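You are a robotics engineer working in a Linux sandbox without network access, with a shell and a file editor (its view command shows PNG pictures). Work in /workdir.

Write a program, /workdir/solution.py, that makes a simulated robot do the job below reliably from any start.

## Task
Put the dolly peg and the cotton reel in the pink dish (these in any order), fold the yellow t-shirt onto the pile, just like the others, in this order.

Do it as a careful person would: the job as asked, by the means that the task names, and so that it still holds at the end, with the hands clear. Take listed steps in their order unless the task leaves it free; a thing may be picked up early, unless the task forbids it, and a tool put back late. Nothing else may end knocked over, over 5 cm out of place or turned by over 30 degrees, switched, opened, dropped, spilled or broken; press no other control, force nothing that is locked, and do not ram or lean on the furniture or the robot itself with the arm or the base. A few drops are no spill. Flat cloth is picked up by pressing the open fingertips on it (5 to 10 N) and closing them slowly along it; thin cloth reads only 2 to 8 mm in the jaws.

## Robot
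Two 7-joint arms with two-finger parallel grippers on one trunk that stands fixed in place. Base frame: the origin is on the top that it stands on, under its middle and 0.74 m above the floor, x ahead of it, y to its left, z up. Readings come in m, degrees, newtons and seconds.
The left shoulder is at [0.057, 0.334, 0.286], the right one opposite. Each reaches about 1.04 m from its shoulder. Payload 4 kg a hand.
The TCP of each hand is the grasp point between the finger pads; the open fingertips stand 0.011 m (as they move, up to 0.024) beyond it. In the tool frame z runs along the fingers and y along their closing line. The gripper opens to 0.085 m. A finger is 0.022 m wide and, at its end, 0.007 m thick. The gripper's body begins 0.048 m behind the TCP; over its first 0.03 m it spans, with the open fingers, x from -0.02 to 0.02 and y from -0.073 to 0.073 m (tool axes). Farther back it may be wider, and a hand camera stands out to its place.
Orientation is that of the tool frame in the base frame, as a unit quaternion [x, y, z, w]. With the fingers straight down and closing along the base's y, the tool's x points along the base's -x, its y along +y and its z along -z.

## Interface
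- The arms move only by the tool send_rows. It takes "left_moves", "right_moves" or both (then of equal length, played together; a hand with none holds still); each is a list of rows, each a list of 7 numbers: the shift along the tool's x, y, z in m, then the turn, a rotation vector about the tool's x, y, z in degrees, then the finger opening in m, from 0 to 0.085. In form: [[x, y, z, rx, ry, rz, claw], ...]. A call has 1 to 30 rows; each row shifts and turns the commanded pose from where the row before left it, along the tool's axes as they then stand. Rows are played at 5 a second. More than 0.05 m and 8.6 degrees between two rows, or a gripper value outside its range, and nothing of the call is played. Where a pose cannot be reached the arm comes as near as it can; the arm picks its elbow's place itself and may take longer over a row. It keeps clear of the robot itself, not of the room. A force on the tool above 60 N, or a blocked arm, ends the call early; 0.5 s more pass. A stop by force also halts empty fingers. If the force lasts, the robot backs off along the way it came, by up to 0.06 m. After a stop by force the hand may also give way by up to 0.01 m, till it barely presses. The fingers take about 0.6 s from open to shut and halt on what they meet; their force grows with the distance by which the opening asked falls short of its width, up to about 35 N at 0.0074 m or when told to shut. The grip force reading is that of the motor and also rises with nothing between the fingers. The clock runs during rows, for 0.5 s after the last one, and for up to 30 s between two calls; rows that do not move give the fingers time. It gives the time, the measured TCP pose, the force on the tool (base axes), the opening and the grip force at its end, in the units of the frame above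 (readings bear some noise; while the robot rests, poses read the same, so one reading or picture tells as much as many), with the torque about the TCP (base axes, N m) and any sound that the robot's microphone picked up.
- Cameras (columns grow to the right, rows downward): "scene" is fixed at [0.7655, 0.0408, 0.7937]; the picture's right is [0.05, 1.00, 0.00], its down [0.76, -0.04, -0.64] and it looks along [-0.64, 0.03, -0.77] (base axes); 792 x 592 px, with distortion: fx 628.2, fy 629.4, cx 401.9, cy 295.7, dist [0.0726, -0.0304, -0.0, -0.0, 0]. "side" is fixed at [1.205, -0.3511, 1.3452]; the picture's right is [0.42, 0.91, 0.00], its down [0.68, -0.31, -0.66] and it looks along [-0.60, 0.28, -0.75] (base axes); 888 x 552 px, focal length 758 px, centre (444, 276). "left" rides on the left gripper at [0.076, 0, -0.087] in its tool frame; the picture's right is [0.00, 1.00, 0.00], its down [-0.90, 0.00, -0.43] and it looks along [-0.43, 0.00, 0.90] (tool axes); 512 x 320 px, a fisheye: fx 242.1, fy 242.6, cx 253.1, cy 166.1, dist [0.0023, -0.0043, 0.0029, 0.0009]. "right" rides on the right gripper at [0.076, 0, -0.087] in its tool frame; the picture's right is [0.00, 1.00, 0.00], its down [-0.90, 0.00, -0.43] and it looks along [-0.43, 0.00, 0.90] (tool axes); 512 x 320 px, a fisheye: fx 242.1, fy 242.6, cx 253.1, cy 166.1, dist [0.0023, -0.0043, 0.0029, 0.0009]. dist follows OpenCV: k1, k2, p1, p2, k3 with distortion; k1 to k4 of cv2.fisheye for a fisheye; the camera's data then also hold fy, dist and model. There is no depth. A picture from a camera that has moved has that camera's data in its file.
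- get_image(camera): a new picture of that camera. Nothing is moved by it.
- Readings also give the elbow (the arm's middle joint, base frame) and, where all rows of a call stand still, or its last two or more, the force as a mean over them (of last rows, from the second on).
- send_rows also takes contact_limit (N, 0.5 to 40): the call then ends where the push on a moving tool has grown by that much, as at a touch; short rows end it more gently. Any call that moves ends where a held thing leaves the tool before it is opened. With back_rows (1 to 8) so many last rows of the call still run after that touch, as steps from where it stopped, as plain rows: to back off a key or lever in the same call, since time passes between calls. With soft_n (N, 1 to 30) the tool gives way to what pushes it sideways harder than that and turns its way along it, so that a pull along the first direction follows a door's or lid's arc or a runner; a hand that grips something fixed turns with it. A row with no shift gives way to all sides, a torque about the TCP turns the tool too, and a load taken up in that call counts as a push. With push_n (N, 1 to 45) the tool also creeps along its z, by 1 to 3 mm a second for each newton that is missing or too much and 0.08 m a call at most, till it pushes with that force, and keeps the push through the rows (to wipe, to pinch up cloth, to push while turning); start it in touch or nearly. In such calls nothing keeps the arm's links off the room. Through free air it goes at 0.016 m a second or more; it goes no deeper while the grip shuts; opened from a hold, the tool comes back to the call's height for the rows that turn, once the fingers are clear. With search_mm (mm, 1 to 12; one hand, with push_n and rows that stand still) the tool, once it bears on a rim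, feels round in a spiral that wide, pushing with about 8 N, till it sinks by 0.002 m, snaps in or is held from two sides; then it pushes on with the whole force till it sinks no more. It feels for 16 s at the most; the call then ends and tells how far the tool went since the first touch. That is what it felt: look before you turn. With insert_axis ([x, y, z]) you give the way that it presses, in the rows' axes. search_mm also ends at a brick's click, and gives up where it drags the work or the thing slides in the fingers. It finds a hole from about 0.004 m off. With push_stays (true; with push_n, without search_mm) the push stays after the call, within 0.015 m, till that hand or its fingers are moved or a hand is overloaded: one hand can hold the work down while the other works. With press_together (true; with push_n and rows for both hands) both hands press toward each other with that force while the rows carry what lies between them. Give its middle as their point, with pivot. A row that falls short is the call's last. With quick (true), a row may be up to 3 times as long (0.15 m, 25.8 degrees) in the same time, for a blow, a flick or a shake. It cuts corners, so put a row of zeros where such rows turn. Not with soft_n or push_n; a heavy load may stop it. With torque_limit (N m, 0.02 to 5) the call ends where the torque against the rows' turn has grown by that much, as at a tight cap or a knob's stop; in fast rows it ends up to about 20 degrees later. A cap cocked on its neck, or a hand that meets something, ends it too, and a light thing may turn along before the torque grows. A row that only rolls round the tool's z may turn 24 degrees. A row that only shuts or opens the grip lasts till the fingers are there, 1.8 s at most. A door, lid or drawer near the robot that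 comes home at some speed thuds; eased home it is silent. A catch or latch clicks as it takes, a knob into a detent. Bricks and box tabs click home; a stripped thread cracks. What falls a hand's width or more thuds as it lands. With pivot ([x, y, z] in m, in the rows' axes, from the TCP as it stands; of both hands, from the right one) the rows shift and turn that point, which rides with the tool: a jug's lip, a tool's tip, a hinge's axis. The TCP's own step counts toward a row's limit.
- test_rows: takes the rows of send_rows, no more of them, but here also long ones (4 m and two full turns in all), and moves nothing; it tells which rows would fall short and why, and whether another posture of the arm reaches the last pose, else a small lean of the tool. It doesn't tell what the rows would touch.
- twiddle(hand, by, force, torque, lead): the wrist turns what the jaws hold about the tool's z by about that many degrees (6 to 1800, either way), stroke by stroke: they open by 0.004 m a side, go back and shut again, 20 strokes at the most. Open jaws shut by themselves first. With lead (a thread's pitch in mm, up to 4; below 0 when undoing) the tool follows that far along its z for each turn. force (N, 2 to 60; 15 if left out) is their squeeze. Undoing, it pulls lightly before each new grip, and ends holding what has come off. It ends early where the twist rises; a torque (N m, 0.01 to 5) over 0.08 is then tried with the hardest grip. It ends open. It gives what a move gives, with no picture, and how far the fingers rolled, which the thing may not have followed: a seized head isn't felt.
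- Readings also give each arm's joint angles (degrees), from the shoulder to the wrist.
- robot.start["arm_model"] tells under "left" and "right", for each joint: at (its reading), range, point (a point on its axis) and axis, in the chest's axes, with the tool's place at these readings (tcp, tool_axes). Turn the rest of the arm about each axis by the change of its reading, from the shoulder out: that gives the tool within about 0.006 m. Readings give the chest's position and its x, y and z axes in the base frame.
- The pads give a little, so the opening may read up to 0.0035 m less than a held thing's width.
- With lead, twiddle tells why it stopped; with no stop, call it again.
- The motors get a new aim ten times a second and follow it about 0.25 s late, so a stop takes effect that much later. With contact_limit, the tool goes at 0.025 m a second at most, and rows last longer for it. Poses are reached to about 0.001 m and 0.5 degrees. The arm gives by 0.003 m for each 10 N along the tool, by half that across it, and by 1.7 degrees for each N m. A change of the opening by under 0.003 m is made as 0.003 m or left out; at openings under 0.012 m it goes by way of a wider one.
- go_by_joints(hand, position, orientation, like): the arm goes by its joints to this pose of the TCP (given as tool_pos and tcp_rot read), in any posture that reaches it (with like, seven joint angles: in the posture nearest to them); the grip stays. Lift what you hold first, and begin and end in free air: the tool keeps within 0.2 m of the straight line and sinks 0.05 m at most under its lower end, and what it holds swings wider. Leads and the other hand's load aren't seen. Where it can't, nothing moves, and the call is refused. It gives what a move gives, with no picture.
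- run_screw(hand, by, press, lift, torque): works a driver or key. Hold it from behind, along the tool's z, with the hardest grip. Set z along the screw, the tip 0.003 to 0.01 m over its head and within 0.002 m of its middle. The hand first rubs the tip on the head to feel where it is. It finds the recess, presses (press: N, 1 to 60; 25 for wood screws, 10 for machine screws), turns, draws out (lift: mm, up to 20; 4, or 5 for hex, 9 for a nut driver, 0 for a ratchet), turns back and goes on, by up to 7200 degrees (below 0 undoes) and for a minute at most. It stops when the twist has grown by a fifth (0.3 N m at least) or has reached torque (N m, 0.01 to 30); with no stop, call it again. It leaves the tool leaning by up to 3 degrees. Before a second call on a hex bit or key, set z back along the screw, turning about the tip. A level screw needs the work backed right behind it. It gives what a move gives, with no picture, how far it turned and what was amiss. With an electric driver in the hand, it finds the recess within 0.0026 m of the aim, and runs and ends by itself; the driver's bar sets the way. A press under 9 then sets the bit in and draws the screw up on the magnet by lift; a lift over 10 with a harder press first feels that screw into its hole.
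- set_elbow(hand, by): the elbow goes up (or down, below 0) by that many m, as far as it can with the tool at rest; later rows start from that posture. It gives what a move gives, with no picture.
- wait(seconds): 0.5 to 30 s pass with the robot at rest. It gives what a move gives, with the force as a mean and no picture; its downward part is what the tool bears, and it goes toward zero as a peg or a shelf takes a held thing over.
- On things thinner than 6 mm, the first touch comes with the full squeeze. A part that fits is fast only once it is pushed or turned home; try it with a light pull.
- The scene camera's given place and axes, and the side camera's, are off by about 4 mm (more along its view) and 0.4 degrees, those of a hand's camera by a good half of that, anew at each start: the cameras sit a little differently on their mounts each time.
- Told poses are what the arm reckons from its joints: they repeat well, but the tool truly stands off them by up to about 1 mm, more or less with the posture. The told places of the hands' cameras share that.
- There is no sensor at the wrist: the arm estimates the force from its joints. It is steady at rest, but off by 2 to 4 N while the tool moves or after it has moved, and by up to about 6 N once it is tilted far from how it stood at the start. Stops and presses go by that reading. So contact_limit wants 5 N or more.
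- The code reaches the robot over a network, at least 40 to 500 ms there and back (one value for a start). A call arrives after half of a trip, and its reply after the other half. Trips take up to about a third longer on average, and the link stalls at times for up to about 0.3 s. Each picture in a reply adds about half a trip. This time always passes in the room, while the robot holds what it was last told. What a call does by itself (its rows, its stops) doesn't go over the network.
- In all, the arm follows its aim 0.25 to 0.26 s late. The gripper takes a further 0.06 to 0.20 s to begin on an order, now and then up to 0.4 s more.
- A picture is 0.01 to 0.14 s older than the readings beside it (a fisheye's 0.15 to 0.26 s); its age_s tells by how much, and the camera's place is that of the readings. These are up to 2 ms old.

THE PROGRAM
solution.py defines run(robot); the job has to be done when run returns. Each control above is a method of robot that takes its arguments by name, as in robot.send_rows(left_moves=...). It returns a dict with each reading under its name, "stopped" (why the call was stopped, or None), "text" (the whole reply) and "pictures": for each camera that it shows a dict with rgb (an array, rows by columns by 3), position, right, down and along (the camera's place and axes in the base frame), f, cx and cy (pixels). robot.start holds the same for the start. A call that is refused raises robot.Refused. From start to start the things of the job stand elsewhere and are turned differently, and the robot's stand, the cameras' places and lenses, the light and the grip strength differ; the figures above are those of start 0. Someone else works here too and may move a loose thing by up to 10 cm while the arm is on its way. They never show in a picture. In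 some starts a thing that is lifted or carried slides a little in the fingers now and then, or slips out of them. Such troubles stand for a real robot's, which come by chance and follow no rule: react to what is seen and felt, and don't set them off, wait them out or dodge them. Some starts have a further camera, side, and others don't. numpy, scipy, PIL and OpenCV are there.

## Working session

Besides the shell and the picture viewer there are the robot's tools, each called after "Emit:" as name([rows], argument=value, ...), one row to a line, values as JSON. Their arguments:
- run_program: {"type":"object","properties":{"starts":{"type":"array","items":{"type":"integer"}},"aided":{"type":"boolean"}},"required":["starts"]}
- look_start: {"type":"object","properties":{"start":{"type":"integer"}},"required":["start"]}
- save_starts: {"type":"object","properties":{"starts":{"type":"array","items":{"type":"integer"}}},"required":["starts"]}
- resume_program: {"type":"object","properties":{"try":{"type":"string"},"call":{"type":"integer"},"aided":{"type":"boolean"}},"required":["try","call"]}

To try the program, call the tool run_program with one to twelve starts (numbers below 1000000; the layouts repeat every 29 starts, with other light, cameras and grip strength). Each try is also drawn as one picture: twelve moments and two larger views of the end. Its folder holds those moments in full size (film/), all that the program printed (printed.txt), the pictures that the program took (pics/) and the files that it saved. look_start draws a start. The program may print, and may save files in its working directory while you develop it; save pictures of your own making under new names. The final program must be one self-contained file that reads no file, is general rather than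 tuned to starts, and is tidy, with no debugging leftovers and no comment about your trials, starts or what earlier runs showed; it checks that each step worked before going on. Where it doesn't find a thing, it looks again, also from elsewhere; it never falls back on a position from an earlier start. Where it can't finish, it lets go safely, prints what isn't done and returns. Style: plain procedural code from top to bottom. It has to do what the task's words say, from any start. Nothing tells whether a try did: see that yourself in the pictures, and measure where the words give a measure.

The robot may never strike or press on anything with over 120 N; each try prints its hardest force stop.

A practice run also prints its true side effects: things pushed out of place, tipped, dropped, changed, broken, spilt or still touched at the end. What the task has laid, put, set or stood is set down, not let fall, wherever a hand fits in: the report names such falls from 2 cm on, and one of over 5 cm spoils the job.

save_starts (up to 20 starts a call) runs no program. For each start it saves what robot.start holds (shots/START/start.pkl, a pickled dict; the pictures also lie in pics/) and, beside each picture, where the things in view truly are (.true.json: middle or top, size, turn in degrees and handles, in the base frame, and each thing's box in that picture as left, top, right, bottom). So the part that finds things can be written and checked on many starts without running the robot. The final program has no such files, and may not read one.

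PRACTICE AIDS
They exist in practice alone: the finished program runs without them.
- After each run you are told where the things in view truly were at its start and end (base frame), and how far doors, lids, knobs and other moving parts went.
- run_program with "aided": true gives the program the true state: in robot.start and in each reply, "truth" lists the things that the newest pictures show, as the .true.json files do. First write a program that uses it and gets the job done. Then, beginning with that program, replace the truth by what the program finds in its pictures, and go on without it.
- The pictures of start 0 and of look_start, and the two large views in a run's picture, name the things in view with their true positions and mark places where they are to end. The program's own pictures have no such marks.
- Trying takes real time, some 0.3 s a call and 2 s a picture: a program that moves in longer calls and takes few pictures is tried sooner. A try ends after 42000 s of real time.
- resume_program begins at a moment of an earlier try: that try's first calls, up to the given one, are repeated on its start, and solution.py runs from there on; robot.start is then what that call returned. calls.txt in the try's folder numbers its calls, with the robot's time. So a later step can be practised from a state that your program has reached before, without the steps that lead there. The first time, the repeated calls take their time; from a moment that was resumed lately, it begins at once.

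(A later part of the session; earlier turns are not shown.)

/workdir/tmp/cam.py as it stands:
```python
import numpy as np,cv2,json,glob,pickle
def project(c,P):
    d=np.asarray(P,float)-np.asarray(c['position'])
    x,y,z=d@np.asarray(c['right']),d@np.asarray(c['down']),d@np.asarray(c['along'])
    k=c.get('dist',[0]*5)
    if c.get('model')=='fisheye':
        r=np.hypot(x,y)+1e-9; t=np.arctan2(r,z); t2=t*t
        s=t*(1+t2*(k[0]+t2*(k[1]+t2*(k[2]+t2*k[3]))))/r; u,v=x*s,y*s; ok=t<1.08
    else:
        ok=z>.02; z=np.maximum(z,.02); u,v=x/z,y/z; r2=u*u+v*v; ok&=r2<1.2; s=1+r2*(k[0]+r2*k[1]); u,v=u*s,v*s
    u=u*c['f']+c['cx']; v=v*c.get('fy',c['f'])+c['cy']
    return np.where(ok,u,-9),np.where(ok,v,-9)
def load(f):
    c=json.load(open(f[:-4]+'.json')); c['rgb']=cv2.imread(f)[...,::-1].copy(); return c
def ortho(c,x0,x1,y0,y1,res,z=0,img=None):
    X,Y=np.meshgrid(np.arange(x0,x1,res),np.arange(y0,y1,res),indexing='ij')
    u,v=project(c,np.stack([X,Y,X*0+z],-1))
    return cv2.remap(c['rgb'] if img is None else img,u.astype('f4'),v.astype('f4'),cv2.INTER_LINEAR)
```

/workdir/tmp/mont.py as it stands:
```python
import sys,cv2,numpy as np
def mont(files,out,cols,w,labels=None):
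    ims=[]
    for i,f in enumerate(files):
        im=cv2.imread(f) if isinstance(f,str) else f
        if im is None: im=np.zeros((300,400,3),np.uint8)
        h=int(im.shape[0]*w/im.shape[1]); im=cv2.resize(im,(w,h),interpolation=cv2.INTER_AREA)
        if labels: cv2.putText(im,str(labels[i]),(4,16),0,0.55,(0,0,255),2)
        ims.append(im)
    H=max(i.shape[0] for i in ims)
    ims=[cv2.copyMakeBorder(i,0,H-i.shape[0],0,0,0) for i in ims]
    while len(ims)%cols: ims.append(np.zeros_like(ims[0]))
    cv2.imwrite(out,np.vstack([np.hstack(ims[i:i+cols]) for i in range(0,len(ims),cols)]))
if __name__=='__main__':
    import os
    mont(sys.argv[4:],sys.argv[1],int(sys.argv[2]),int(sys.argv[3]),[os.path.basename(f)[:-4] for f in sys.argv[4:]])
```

```bash
cd /workdir; ls runs/006_start42/*.png | tr '\n' ' '; python3 -c "
import sys; sys.path.insert(0,'tmp')
from mont import mont
fs=[];ls=[]
for s in (42,158,216,187):
    for n in ('v01_hang_side','v03_laid_left','v05_diag_side','v07_laid2_side'):
        fs.append(f'runs/006_start{s}/{n}.png'); ls.append(f'{s} {n}')
mont(fs,'tmp/a.png',4,500,ls)
"
```

```text
runs/006_start42/film.png runs/006_start42/v01_hang_side.png runs/006_start42/v02_hang_scene.png runs/006_start42/v03_laid_left.png runs/006_start42/v04_laid_scene.png runs/006_start42/v05_diag_side.png runs/006_start42/v06_diag_scene.png runs/006_start42/v07_laid2_side.png runs/006_start42/v08_laid2_scene.png 
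```

View /workdir/tmp/a.png

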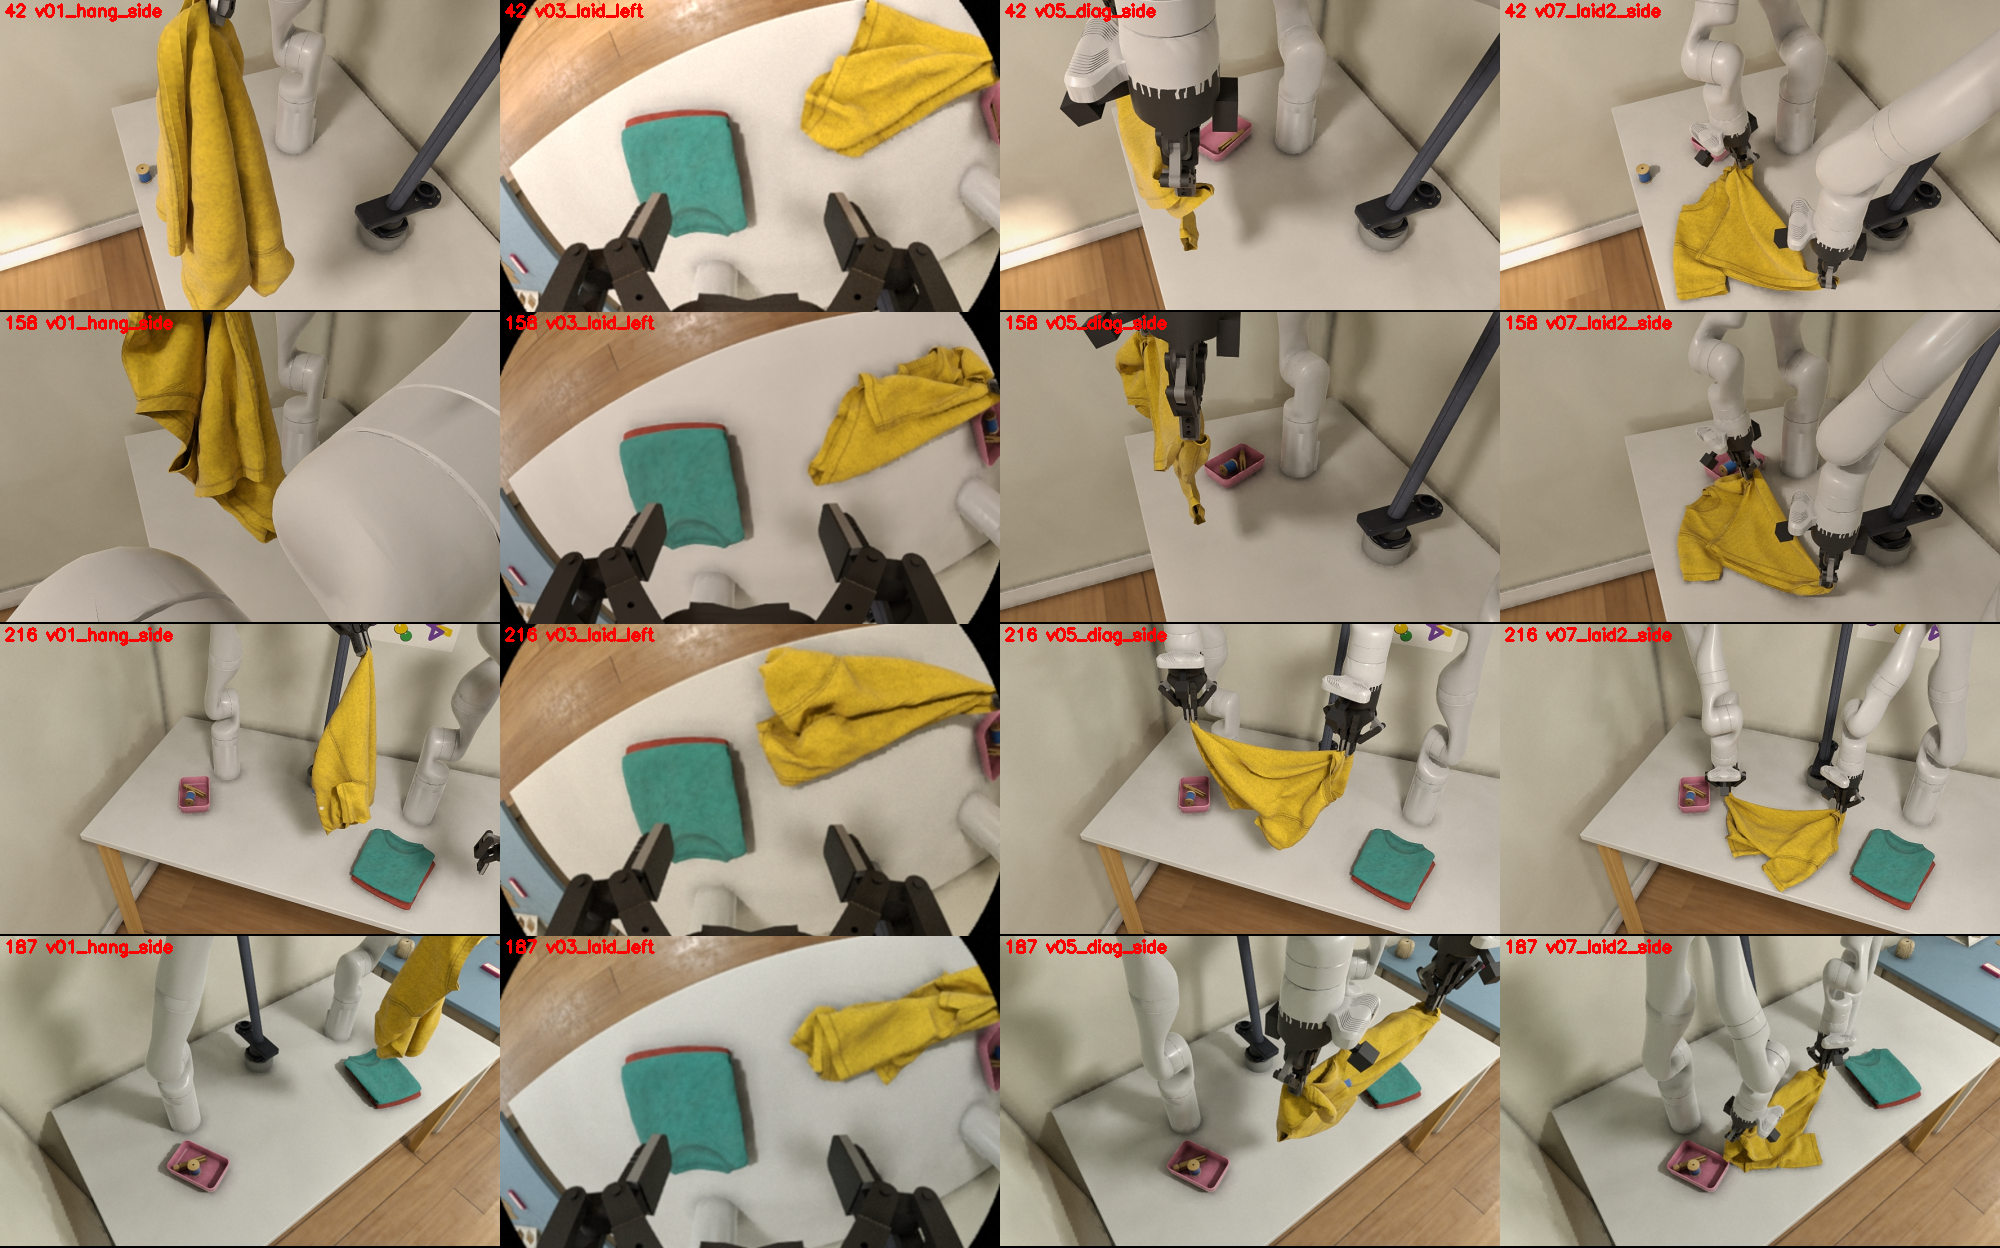

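```bash
cd /workdir; cat > tmp/t.py <<'E'
import sys; sys.path.insert(0,'tmp')
from cam import *; from mont import mont
ims=[];ls=[]
for s,n in ((42,'v08_laid2_scene'),(158,'v08_laid2_scene'),(216,'v08_laid2_scene'),(42,'v07_laid2_side'),(158,'v07_laid2_side'),(129,'v08_laid2_scene')):
    o=np.ascontiguousarray(ortho(load(f'runs/006_start{s}/{n}.png'),.1,.55,-.38,.2,.001,.005)[...,::-1])
    for x in np.arange(.1,.55,.1):
        for y in np.arange(-.3,.2,.1): cv2.circle(o,(int((y+.38)*1000),int((x-.1)*1000)),2,(255,0,0),-1)
    ims.append(o);ls.append(f'{s} {n}')
mont(ims,'tmp/a.png',3,640,ls)
E
python3 tmp/t.py; grep -h STOP -A1 runs/006_start{71,100,274}/printed.txt | cut -c1-250; grep -h -E "^(dolly|cotton|put)" runs/006_start{13,42}/printed.txt | cut -d' ' -f1-4,13-
```

```text
STOP stopped in row 9 (right hand): the force on the tool passed its limit at 62 N (the readings are from after the stop); the commanded pose is now the measured one
put t=38.8 real=133 l: p[0.4197, 0.1997, 0.3001] F[1.9, -1.3, -0.2] o0.0853 g0.0 r: p[0.2385, -0.4098, 0.1499] F[-0.5, 0.0, -2.0] o0.0456 g0.2
--
STOP stopped in row 9 (right hand): the force on the tool passed its limit at 104 N (the readings are from after the stop); the commanded pose is now the measured one
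put t=38.1 real=127 l: p[0.4201, 0.2002, 0.2995] F[-0.7, 0.4, 0.6] o0.0852 g0.1 r: p[0.2374, -0.4099, 0.1494] F[-1.1, 2.9, -0.8] o0.0449 g0.1
--
STOP stopped in row 9 (right hand): the force on the tool passed its limit at 89 N (the readings are from after the stop); the commanded pose is now the measured one
put t=41.5 real=140 l: p[0.4201, 0.1998, 0.2994] F[0.8, 0.1, 0.2] o0.0853 g0.1 r: p[0.2376, -0.4094, 0.1496] F[-0.9, -0.5, -0.9] o0.0448 g0.1
--
STOP stopped in row 17 (right hand): the held thing left the tool; the commanded pose is now the measured one
hang t=61.9 real=1123 l: p[0.449, 0.3553, 0.2999] F[0.8, 0.4, -0.3] o0.0853 g0.0 r: p[0.3684, 0.0305, 0.5949] F[1.0, -0.7, 0.0] o0.0008 g0.1
dolly peg t=23.1 real=63 g0.0 r: p[0.3553, -0.1625, 0.0272] F[-0.9, 0.4, 0.3] o0.0148 g37.2
put t=30.2 real=96 l: r: p[0.2142, -0.3697, 0.1498] F[-0.2, -1.1, -1.7] o0.0299 g0.1
cotton reel t=33.8 real=107 g0.1 r: p[0.3756, -0.3563, 0.0329] F[0.5, -1.8, -0.9] o0.0313 g36.3
put t=39.6 real=136 l: r: p[0.2362, -0.4095, 0.1475] F[0.6, -0.8, -0.9] o0.0461 g0.0
dolly peg t=25.2 real=71 g0.0 r: p[0.3556, -0.1632, 0.0265] F[-0.6, 0.9, 0.6] o0.0152 g21.7
put t=32.0 real=103 l: r: p[0.2127, -0.3696, 0.1499] F[-1.2, 0.4, -0.8] o0.0304 g0.0
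cotton reel t=36.0 real=114 g0.1 r: p[0.3759, -0.3558, 0.0325] F[-0.2, 0.5, -0.1] o0.0 g16.6
put t=41.7 real=132 l: r: p[0.2383, -0.4106, 0.1498] F[-2.1, 0.1, 1.5] o0.0455 g0.2
```

View /workdir/tmp/a.png

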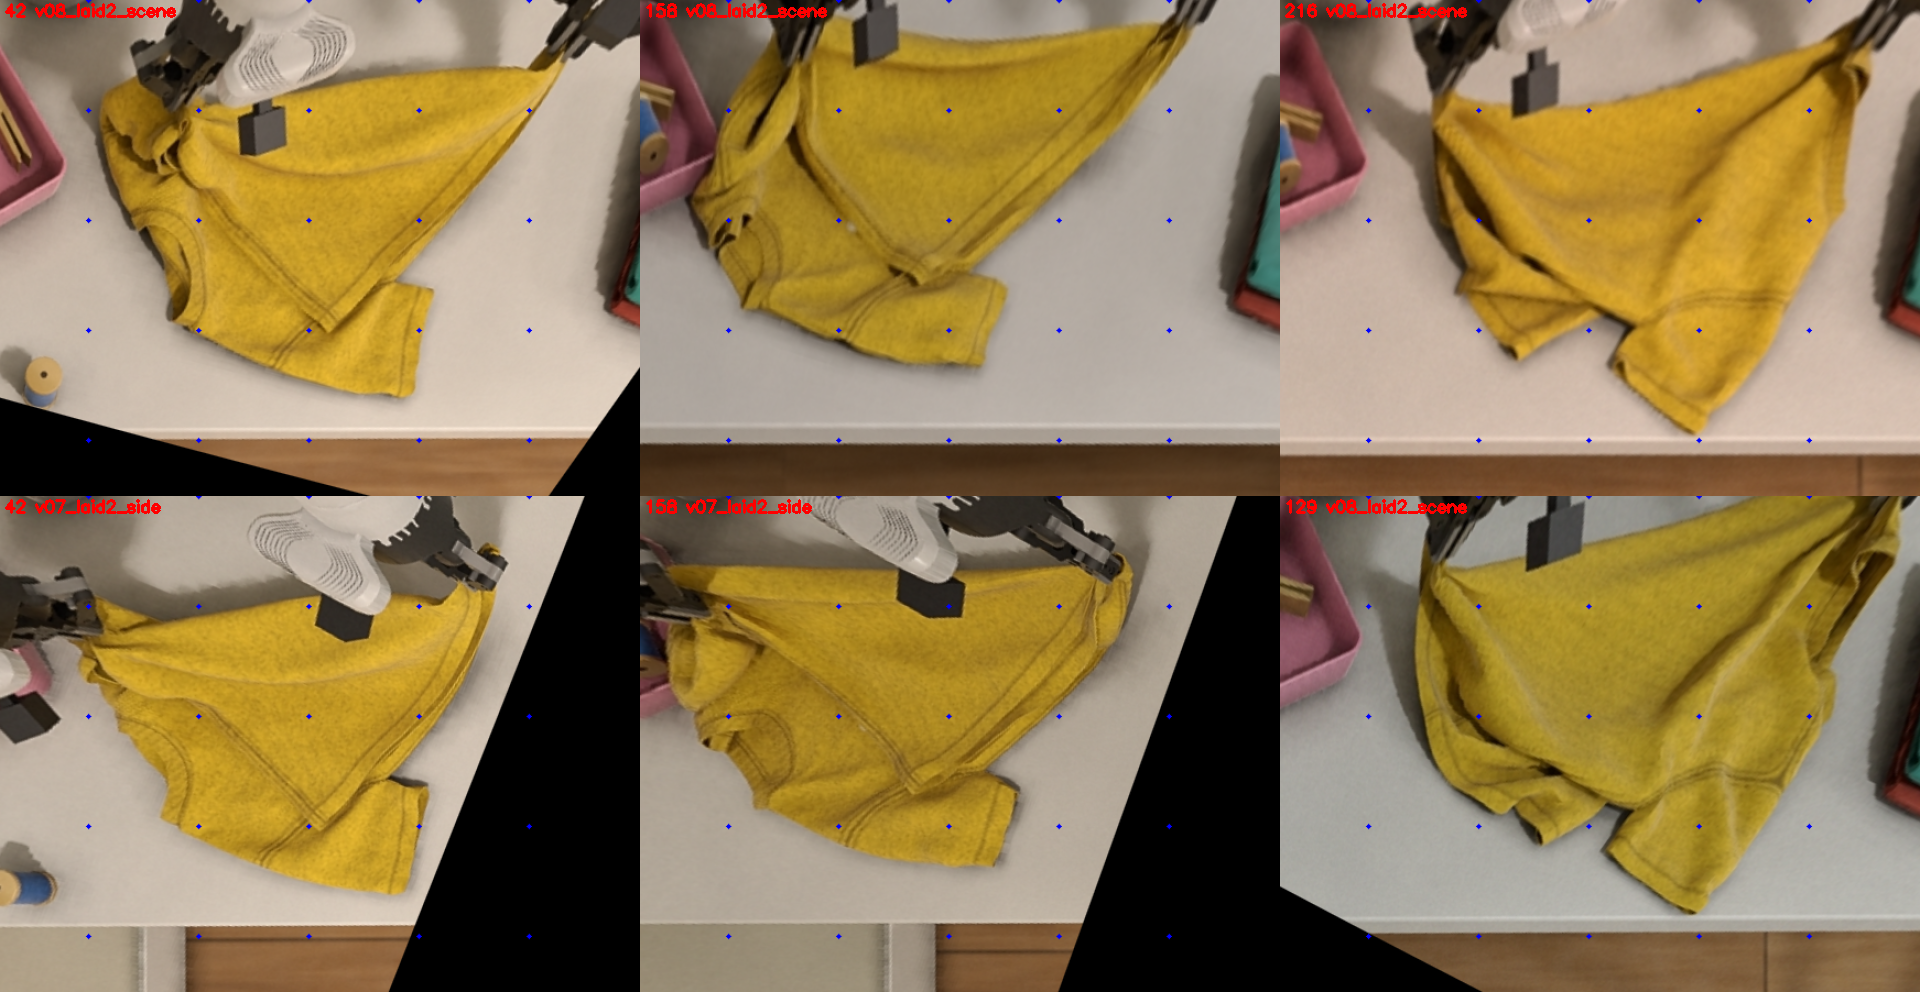

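```bash
cd /workdir; cat > solution.py <<'E'
exec(open('/workdir/tmp/lib0.py').read())
def run(robot):
    print('wall',time.strftime('%T'),list(robot.start.keys())[-6:], list(robot.start['pictures']))
    for i in range(3): robot.wait(seconds=2)
    print('wall',time.strftime('%T'))
E
```

```text
(no output)
```

Emit:
resume_program(try="005_start2", call=1)

```text
start 2: the program ran to its end; ended at 15 s after 3 calls; force stops 0; side effects: none; picture: runs/007_start2/film.png
truly, at the start (base frame, m): dolly peg middle [0.332, -0.478, 0.008], turned -92.0 degrees; dolly dish top [0.116, -0.61, 0.004], turned 77.0 degrees; cotton reel middle [0.255, -0.532, 0.021], turned 122.0 degrees; yellow t-shirt middle [0.233, -0.248, 0.03], its own corners (two of the hem, then the upper outer ends) [[0.267, -0.262, 0.002], [0.254, -0.319, 0.002], [0.275, -0.283, 0.023], [0.199, -0.245, 0.001]], the middle of its top edge [0.195, -0.309, 0.003], 21% lying open; folded teal t-shirt middle [0.288, -0.005, 0.031], turned 121.0 degrees; folded red t-shirt middle [0.286, 0.006, 0.01], turned 118.0 degrees; pink dish middle [0.116, -0.61, 0.018], turned 77.0 degrees
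truly, at the end (base frame, m): dolly peg middle [0.332, -0.478, 0.008], turned -92.0 degrees; dolly dish top [0.116, -0.61, 0.004], turned 77.0 degrees; cotton reel middle [0.255, -0.532, 0.021], turned 122.0 degrees; yellow t-shirt middle [0.233, -0.248, 0.03], its own corners (two of the hem, then the upper outer ends) [[0.267, -0.262, 0.002], [0.254, -0.319, 0.002], [0.275, -0.283, 0.023], [0.199, -0.245, 0.001]], the middle of its top edge [0.195, -0.309, 0.003], 21% lying open; pink dish middle [0.116, -0.61, 0.018], turned 77.0 degrees
wall 12:25:50 ['right_joint angles', 'right_elbow', 'chest position', 'chest axes', 'pictures', 'arm_model'] []
wall 12:26:05
```

Emit:
resume_program(try="005_start8", call=1)

```text
start 8: the program ran to its end; ended at 15 s after 3 calls; force stops 0; side effects: none; picture: runs/008_start8/film.png
truly, at the start (base frame, m): dolly peg middle [0.197, -0.478, 0.008], turned -76.0 degrees; dolly dish top [0.315, -0.603, 0.004], turned -79.0 degrees; cotton reel middle [0.33, -0.339, 0.021], turned -158.0 degrees; yellow t-shirt middle [0.204, -0.147, 0.03], its own corners (two of the hem, then the upper outer ends) [[0.24, -0.137, 0.002], [0.265, -0.19, 0.002], [0.259, -0.149, 0.023], [0.176, -0.167, 0.001]], the middle of its top edge [0.213, -0.219, 0.003], 21% lying open; pink dish middle [0.315, -0.603, 0.018], turned -79.0 degrees; folded teal t-shirt middle [0.211, 0.062, 0.031], turned 73.0 degrees; folded red t-shirt middle [0.216, 0.069, 0.01], turned 70.0 degrees
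truly, at the end (base frame, m): dolly peg middle [0.197, -0.478, 0.008], turned -76.0 degrees; dolly dish top [0.315, -0.603, 0.004], turned -79.0 degrees; cotton reel middle [0.33, -0.339, 0.021], turned -158.0 degrees; yellow t-shirt middle [0.204, -0.147, 0.03], its own corners (two of the hem, then the upper outer ends) [[0.24, -0.137, 0.002], [0.265, -0.19, 0.002], [0.259, -0.149, 0.023], [0.176, -0.167, 0.001]], the middle of its top edge [0.213, -0.219, 0.003], 21% lying open; pink dish middle [0.315, -0.603, 0.018], turned -79.0 degrees
wall 12:27:13 ['right_joint angles', 'right_elbow', 'chest position', 'chest axes', 'pictures', 'arm_model'] []
wall 12:27:31
```

```bash
mkdir -p /workdir/sim; cd /workdir/sim; cat > jit.py <<'E'
"""Tiny x86-64 compiler. Names starting with i,j,k,n are ints, I* int arrays, other capitals (n,4) float32 arrays, rest vec4."""
import ast,inspect,mmap,ctypes,struct,numpy as np
class Jit:
    def __init__(s,fn):
        s.slots={};s.b=bytearray();s.fix=[];s.lab={};s.nl=0;s.loops=[]
        raw=np.zeros(4*1024+8,'f4');o=(-raw.ctypes.data%16)//4;s.raw=raw;s.F=raw[o:o+4096].reshape(-1,4);s.N=s.F.view('i8');s.keep={}
        s.block(ast.parse(inspect.getsource(fn)).body[0].body);s.e(0xc3)
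        for at,l in s.fix: s.b[at:at+4]=struct.pack('<i',s.lab[l]-at-4)
        s.m=mmap.mmap(-1,len(s.b),prot=7);s.m.write(s.b)
        s.f=ctypes.CFUNCTYPE(None,ctypes.c_void_p)(ctypes.addressof(ctypes.c_char.from_buffer(s.m)))
    def set(s,**kw):
        for k,v in kw.items():
            if k not in s.slots: continue
            i=s.slots[k]
            if k[0].isupper(): assert v.flags.c_contiguous and v.dtype==('i8' if k[0]=='I' else 'f4'),k; s.keep[k]=v;s.N[i,0]=v.ctypes.data
            elif k[0] in 'ijkn': s.N[i,0]=v
            else: s.F[i]=v
    def __call__(s,**kw): s.set(**kw);s.f(s.F.ctypes.data)
    def get(s,k): return int(s.N[s.slots[k],0])
    def e(s,*b): s.b+=bytes(b)
    def mem(s,r,k): s.e(0x87|r<<3);s.b+=struct.pack('<i',16*s.slots.setdefault(k,len(s.slots)))
    def new(s): s.nl+=1;return s.nl
    def jump(s,l,*op): s.e(*op);s.fix.append((len(s.b),l));s.e(0,0,0,0)
    def here(s,l): s.lab[l]=len(s.b)
    def isint(s,n):
        if isinstance(n,ast.Name): return n.id[0] in 'ijkn'
        if isinstance(n,ast.Constant): return isinstance(n.value,int)
        if isinstance(n,ast.Subscript): return n.value.id[0]=='I'
        if isinstance(n,ast.BinOp): return s.isint(n.left)
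        return False
    def addr(s,n): s.iex(n.slice);s.e(0x48,0xc1,0xe0,3 if n.value.id[0]=='I' else 4,0x48,3);s.mem(0,n.value.id)
    def two(s,a,b):
        if isinstance(b,ast.Name): s.iex(a);s.e(0x48,0x8b);s.mem(1,b.id)
        elif isinstance(b,ast.Constant): s.iex(a);s.e(0xb9);s.b+=struct.pack('<i',b.value)
        else: s.iex(b);s.e(0x50);s.iex(a);s.e(0x59)
    def iex(s,n):
        if isinstance(n,ast.Name): s.e(0x48,0x8b);s.mem(0,n.id)
        elif isinstance(n,ast.Constant): s.e(0xb8);s.b+=struct.pack('<i',n.value)
        elif isinstance(n,ast.Subscript): s.addr(n);s.e(0x48,0x8b,0)
        else: s.two(n.left,n.right);s.e(0x48,*{ast.Add:(1,0xc8),ast.Sub:(0x29,0xc8),ast.Mult:(0x0f,0xaf,0xc1)}[type(n.op)])
    def key(s,n):
        if isinstance(n,ast.Name): return n.id
        if isinstance(n,ast.UnaryOp) and isinstance(n.operand,ast.Constant): n=ast.Constant(-n.operand.value)
        if isinstance(n,ast.Constant):
            k='#%r'%float(n.value);s.F[s.slots.setdefault(k,len(s.slots))]=n.value;return k
    def rr(s,op,a,b): assert max(a,b)<8; s.e(0x0f,op,0xc0|a<<3|b)
    def op(s,op,a,b,d):
        s.fex(a,d);k=s.key(b)
        if k: s.e(0x0f,op);s.mem(d,k)
        else: s.fex(b,d+1);s.rr(op,d,d+1)
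    def shuf(s,a,b,m): s.e(0x66);s.rr(0x70,a,b);s.e(m)
    def fex(s,n,d):
        k=s.key(n)
        if k: s.e(0x0f,0x28);s.mem(d,k)
        elif isinstance(n,ast.Subscript): s.addr(n);s.e(0x0f,0x10,d<<3)
        elif isinstance(n,ast.UnaryOp): s.op(0x59,n.operand,ast.Constant(-1.),d)
        elif isinstance(n,ast.BinOp): s.op({ast.Add:0x58,ast.Sub:0x5c,ast.Mult:0x59,ast.Div:0x5e}[type(n.op)],n.left,n.right,d)
        else:
            f=n.func.id;a=n.args
            if f in('min','max'): s.op(0x5d if f=='min' else 0x5f,a[0],a[1],d)
            elif f=='sqrt': s.fex(a[0],d);s.rr(0x51,d,d)
            elif f=='dot': s.fex(a[0],d);s.fex(a[1],d+1);s.e(0x66,0x0f,0x3a,0x40,0xc0|d<<3|d+1,0x7f)
            elif f=='lane': s.fex(a[0],d);s.shuf(d,d,0x55*a[1].value)
    def cond(s,n,no):
        if isinstance(n,ast.BoolOp):
            if isinstance(n.op,ast.And):
                for v in n.values: s.cond(v,no)
            else:
                yes=s.new()
                for v in n.values: l=s.new();s.cond(v,l);s.jump(yes,0xe9);s.here(l)
                s.jump(no,0xe9);s.here(yes)
            return
        t=type(n.ops[0])
        if s.isint(n.left): s.two(n.left,n.comparators[0]);s.e(0x48,0x39,0xc8);s.jump(no,0x0f,{ast.Lt:0x8d,ast.Gt:0x8e,ast.Eq:0x85,ast.NotEq:0x84}[t])
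        else: s.op(0x2f,n.left,n.comparators[0],0);s.jump(no,0x0f,{ast.Lt:0x83,ast.Gt:0x86}[t])
    def store(s,t,v):
        if s.isint(t):
            s.iex(v)
            if isinstance(t,ast.Name): s.e(0x48,0x89);s.mem(0,t.id)
            else: s.e(0x48,0x89,0xc2);s.addr(t);s.e(0x48,0x89,0x10)
        else:
            s.fex(v,0)
            if isinstance(t,ast.Name): s.e(0x0f,0x29);s.mem(0,t.id)
            else: s.addr(t);s.e(0x0f,0x11,0)
    def block(s,B):
        for n in B:
            if isinstance(n,ast.Assign): s.store(n.targets[0],n.value)
            elif isinstance(n,ast.AugAssign): s.store(n.target,ast.BinOp(n.target,n.op,n.value))
            elif isinstance(n,ast.If):
                no,end=s.new(),s.new();s.cond(n.test,no);s.block(n.body)
                if n.orelse: s.jump(end,0xe9)
                s.here(no);s.block(n.orelse);s.here(end)
            elif isinstance(n,ast.For):
                a=n.iter.args;top,nx,end=s.new(),s.new(),s.new();s.store(n.target,a[0] if len(a)>1 else ast.Constant(0));s.here(top)
                s.cond(ast.Compare(n.target,[ast.Lt()],[a[-1]]),end);s.loops.append(nx);s.block(n.body);s.loops.pop()
                s.here(nx);s.e(0x48,0xff);s.mem(0,n.target.id);s.jump(top,0xe9);s.here(end)
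            elif isinstance(n,ast.Continue): s.jump(s.loops[-1],0xe9)
E
cat > cloth.py <<'E'
import numpy as np,cv2
from scipy.spatial import Delaunay,cKDTree
from jit import Jit
HALF=np.array([(0,.018),(.03,.013),(.05,0),(.146,.022),(.255,.076),(.215,.166),(.15,.14),(.15,.42)])
def _narrow():
    nc=0
    for k in range(nvt):
        i0=IVT[2*k];j=3*IVT[2*k+1];i1=IT[j];i2=IT[j+1];i3=IT[j+2]
        a=X[i1];e=X[i2]-a;f=X[i3]-a;p=X[i0]-a
        ee=dot(e,e);ef=dot(e,f);ff=dot(f,f);pe=dot(p,e);pf=dot(p,f);d=1./(ee*ff-ef*ef+1e-14)
        s=(ff*pe-ef*pf)*d;t=(ee*pf-ef*pe)*d
        if s<-.05 or t<-.05 or s+t>1.05: continue
        r=p-e*s-f*t;l=sqrt(dot(r,r)+1e-14)
        if l<reach and nc<nmax:
            j=4*nc;IC[j]=i0;IC[j+1]=i1;IC[j+2]=i2;IC[j+3]=i3;CW[nc]=ex+ey*(s+t-1.)-ez*s-ew*t;CN[nc]=r/l;nc+=1
    for k in range(nee):
        j=2*IEE[2*k];i0=IE[j];i1=IE[j+1];j=2*IEE[2*k+1];i2=IE[j];i3=IE[j+1]
        e=X[i1]-X[i0];f=X[i3]-X[i2];p=X[i0]-X[i2]
        ee=dot(e,e);ef=dot(e,f);ff=dot(f,f);pe=dot(p,e);pf=dot(p,f)
        s=min(max((ef*pf-pe*ff)/(ee*ff-ef*ef+1e-13),0.),1.);t=(ef*s+pf)/ff
        if t<0. or t>1. or s<.001 or s>.999: continue
        r=p+e*s-f*t;l=sqrt(dot(r,r)+1e-14)
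        if l<reach and nc<nmax:
            j=4*nc;IC[j]=i0;IC[j+1]=i1;IC[j+2]=i2;IC[j+3]=i3;CW[nc]=ex*(1.-s)+ey*s-ez*(1.-t)-ew*t;CN[nc]=r/l;nc+=1
def _step():
    for ks in range(nsub):
        for i in range(nv):
            P[i]=X[i];X[i]+=(V[i]*damp+g*W[i])*dt
        for k in range(ng):
            i=IG[k];X[i]=P[i]+GD[k]
        for k in range(nb):
            j=4*k;i0=IB[j];i1=IB[j+1];i2=IB[j+2];i3=IB[j+3];w=BK[k];a=lane(w,0);b=lane(w,1);c=lane(w,2);d=lane(w,3)
            r=X[i0]*a+X[i1]*b+X[i2]*c+X[i3]*d
            r=(r+(r-P[i0]*a-P[i1]*b-P[i2]*c-P[i3]*d)*bdamp)*BS[k]
            X[i0]-=r*a*W[i0];X[i1]-=r*b*W[i1];X[i2]-=r*c*W[i2];X[i3]-=r*d*W[i3]
        for k in range(ne):
            i0=IE[2*k];i1=IE[2*k+1];r=X[i1]-X[i0];l=sqrt(dot(r,r)+1e-14);a=W[i0];b=W[i1]
            r=r*((l-EL[k])/(l*(a+b+soft)));X[i0]+=r*a;X[i1]-=r*b
        for k in range(nc):
            j=4*k;i0=IC[j];i1=IC[j+1];i2=IC[j+2];i3=IC[j+3];w=CW[k];a=lane(w,0);b=lane(w,1);c=lane(w,2);d=lane(w,3);m=CN[k]
            r=X[i0]*a+X[i1]*b+X[i2]*c+X[i3]*d;e=thick-dot(r,m)
            if e>0.:
                e=min(e,.0004);r=r-P[i0]*a-P[i1]*b-P[i2]*c-P[i3]*d;r=r-m*dot(r,m)
                r=(m*e-r*min(1.,muc*min(e,.00005)/sqrt(dot(r,r)+1e-16)))/(a*a*W[i0]+b*b*W[i1]+c*c*W[i2]+d*d*W[i3]+.05)
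                X[i0]+=r*a*W[i0];X[i1]+=r*b*W[i1];X[i2]+=r*c*W[i2];X[i3]+=r*d*W[i3]
        for i in range(nv):
            x=X[i]
            if lane(x,2)<.06 and W[i]>0.:
                for k in range(nbox):
                    j=4*k;u=BOX[j+1];v=BOX[j+2];r=x-BOX[j];r=ex*dot(r,u)+ey*dot(r,v)+ez*dot(r,ez);h=BOX[j+3]
                    r=r-min(max(r,-h),h);l=sqrt(dot(r,r)+1e-16);e=.012-l
                    if e>0.:
                        m=(u*lane(r,0)+v*lane(r,1)+ez*lane(r,2))/l;r=x-P[i];r=r-m*dot(r,m)
                        x=x+m*e-r*min(1.,mut*e/sqrt(dot(r,r)+1e-16))
                X[i]=x
            V[i]=(x-P[i])/dt
def v4(a): a=np.asarray(a,'f4');o=np.zeros((len(a),4),'f4');o[:,:a.shape[1]]=a;return o
def b4(a): return np.repeat(np.asarray(a,'f4')[:,None],4,1)
class Cloth:
    def __init__(s,c=.017,mut=.5,muc=.6,h=.015):
        poly=np.r_[HALF,HALF[:0:-1]*[-1,1]];B=[]
        for a,b in zip(poly,np.roll(poly,-1,0)):
            n=max(1,round(np.linalg.norm(b-a)/h));B+=[a+(b-a)*k/n for k in range(n)]
        pf=poly.astype('f4');ins=lambda p:cv2.pointPolygonTest(pf*1000,(float(p[0]*1000),float(p[1]*1000)),True)/1000
        G=[(x+h/2*(j%2),y) for j,y in enumerate(np.arange(.42,0,-h*.866)) for x in np.arange(-.3,.3,h)]
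        U=np.array(B+[p for p in G if ins(p)>.55*h]);T=Delaunay(U).simplices
        ar=lambda T:((U[T[:,1]]-U[T[:,0]])[:,0]*(U[T[:,2]]-U[T[:,0]])[:,1]-(U[T[:,1]]-U[T[:,0]])[:,1]*(U[T[:,2]]-U[T[:,0]])[:,0])/2
        T=T[np.array([ins(U[t].mean(0))>1e-3 for t in T])&(abs(ar(T))>1e-6)];T=np.where((ar(T)<0)[:,None],T[:,::-1],T)
        D={}
        for t in T:
            for k in range(3): D.setdefault(tuple(sorted((t[k],t[(k+1)%3]))),[]).append(t[(k+2)%3])
        keys=list(D);np.random.RandomState(0).shuffle(keys)
        E=np.array(keys,'i8');IB=np.array([[*e,*D[e]] for e in keys if len(D[e])==2],'i8');K=[];Sg=[];s.dt=dt=.001
        cot=lambda a,b:a@b/abs(a[0]*b[1]-a[1]*b[0]);A0=abs(ar(T)).sum()/len(U)
        for q in IB:
            x=U[q];e0,e1,e2,e3,e4=x[1]-x[0],x[2]-x[0],x[3]-x[0],x[2]-x[1],x[3]-x[1]
            c1,c2,c3,c4=cot(e0,e1),cot(e0,e2),cot(-e0,e3),cot(-e0,e4);k=np.array([c3+c4,c1+c2,-c1-c3,-c2-c4])
            A=(abs(e0[0]*e1[1]-e0[1]*e1[0])+abs(e0[0]*e2[1]-e0[1]*e2[0]))/2;st=c**3*9.81/A/A0*dt*dt
            K.append(k);Sg.append(st/(1+st*k@k*9))
        s.U,s.T,s.E=U,np.ascontiguousarray(T,'i8'),E;n=len(U)
        s.X=v4(np.c_[U,np.full(n,.002)]);s.V=s.X*0;s.W=b4(np.ones(n));s.n=n
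        far=lambda A,B:np.linalg.norm(A[:,None]-B[None],axis=2)
        s.okvt=far(U,U[T].mean(1))>.024;M=U[E].mean(1);s.okee=far(M,M)>.025
        nm=40000;com=dict(X=s.X,V=s.V,W=s.W,P=s.X*0,IT=s.T,IE=E,IC=np.zeros(4*nm,'i8'),CW=np.zeros((nm,4),'f4'),CN=np.zeros((nm,4),'f4'),nmax=nm,ex=[1,0,0,0],ey=[0,1,0,0],ez=[0,0,1,0],ew=[0,0,0,1],
          nv=n,ne=len(E),nb=len(IB),IB=IB,BK=v4(K),BS=b4(Sg),EL=b4(np.linalg.norm(U[E[:,0]]-U[E[:,1]],axis=1)),dt=dt,g=[0,0,-9.81*dt,0],damp=.996,bdamp=8.,soft=.1,thick=.0036,reach=.0065,mut=mut,muc=muc,nsub=4,ng=0)
        s.nar,s.stp=Jit(_narrow),Jit(_step);s.nar.set(**com);s.stp.set(**com);s.ref=None
    def boxes(s,L):
        o=[]
        for c,half,yaw in L: a=np.radians(yaw);o+=[c,[np.cos(a),np.sin(a),0],[-np.sin(a),np.cos(a),0],np.maximum(np.array(half)-.01,0)]
        s.stp.set(BOX=v4(o),nbox=len(L))
    def advance(s,n,ids=(),target=None):
        ids=np.array(ids,'i8');s.W[:]=1;s.W[ids]=0
        s.stp.set(ng=len(ids),IG=ids,GD=v4((target-s.X[ids,:3])/(4*n)) if len(ids) else v4(np.zeros((1,3))))
        for k in range(n):
            X=s.X[:,:3]
            d=None if s.ref is None else X-s.ref
            if d is None or abs(d-(d.max(0)+d.min(0))/2).max()>.003:
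                s.ref=X.copy();m=cKDTree(X).sparse_distance_matrix(cKDTree(X[s.T].mean(1)),.0155,output_type='ndarray')
                vt=np.c_[m['i'],m['j']];vt=np.ascontiguousarray(vt[s.okvt[vt[:,0],vt[:,1]]],'i8')
                ee=cKDTree(X[s.E].mean(1)).query_pairs(.015,output_type='ndarray');ee=np.ascontiguousarray(ee[s.okee[ee[:,0],ee[:,1]]],'i8')
                s.nar.set(IVT=vt,nvt=len(vt),IEE=ee,nee=len(ee))
            s.nar();s.stp(nc=s.nar.get('nc'))
    def at(s,u,v): return int(np.argmin(np.linalg.norm(s.U-[u,v],axis=1)))
def draw(c,size=400,centre=None,view=(0,0,1),scale=650):
    X=c.X[:,:3].astype(float);z=np.array(view,float);z/=np.linalg.norm(z);r=np.array([0,1,0.]) if abs(z[1])<.9 else np.array([1,0,0.]);r-=z*(r@z);r/=np.linalg.norm(r);d=np.cross(r,z)
    X0=X-(X.mean(0) if centre is None else centre);uv=np.c_[X0@r,X0@d]*scale+size/2;im=np.full((size,size,3),210,'u1')
    N=np.cross(X[c.T[:,1]]-X[c.T[:,0]],X[c.T[:,2]]-X[c.T[:,0]]);N/=np.linalg.norm(N,axis=1)[:,None];f=N@z;L=abs(N@(z+.5*r-.3*d))/1.15
    for t in np.argsort((X@z)[c.T].mean(1)): cv2.fillConvexPoly(im,(uv[c.T[t]]*16).astype('i4'),tuple(map(float,np.array((20,190,230) if f[t]>0 else (20,140,230))*(.35+.65*L[t]))),8,4)
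    return im
E
cat > t1.py <<'E'
from cloth import *; import time
ims=[]
for cc in (.015,.022):
  c=Cloth(cc);print(c.n,len(c.T));c.boxes([([0,0,-.02],[1,1,.02],0)])
  def mv(ids,to,T):
    t=time.time();p=c.X[ids,:3].copy();n=int(T/.02)
    for k in range(n): c.advance(5,ids,p+np.array(to)*(k+1)/n)
    print(T,round(time.time()-t,2),c.nar.get('nc'),c.X[:,2].min(),c.X[:,2].max())
  i=c.at(.24,.085);ids=np.where(np.linalg.norm(c.U-c.U[i],axis=1)<.016)[0]
  mv(ids,[-.2,0,.6],3);mv(ids,[0,0,0],1);ims.append(draw(c,view=(1,0,.1)))
  mv(ids,[0,0,-.1],.5);mv(ids,[0,-.4,-.45],3);ims.append(draw(c))
  mv(ids,[0,.2,.55],3);mv(ids,[0.03,0,-.55],3);mv([],[0,0,0],1);ims.append(draw(c));ims.append(draw(c,view=(1,0,.4)))
cv2.imwrite('../tmp/a.png',np.vstack([np.hstack(ims[:4]),np.hstack(ims[4:])]))
E
python3 t1.py
```

```text
767 1412
3 1.48 203 0.08006244 0.6061693
1 0.36 280 0.08394265 0.6059613
0.5 0.15 278 0.0019999994 0.50618607
3 2.1 691 0.0019999994 0.06385277
3 1.75 368 0.079753526 0.60523707
3 2.22 1233 0.0019999994 0.08551007
1 0.46 1217 0.0019999994 0.08355417
767 1412
3 1.38 138 0.08175868 0.6059347
1 0.36 214 0.0823609 0.6058458
0.5 0.19 250 0.0020000008 0.50595874
3 1.74 781 0.0019999994 0.06601269
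3 1.5 224 0.079040006 0.6054027
3 2.07 1637 0.0019999994 0.07676797
1 0.79 1455 0.0019999994 0.068816535
```

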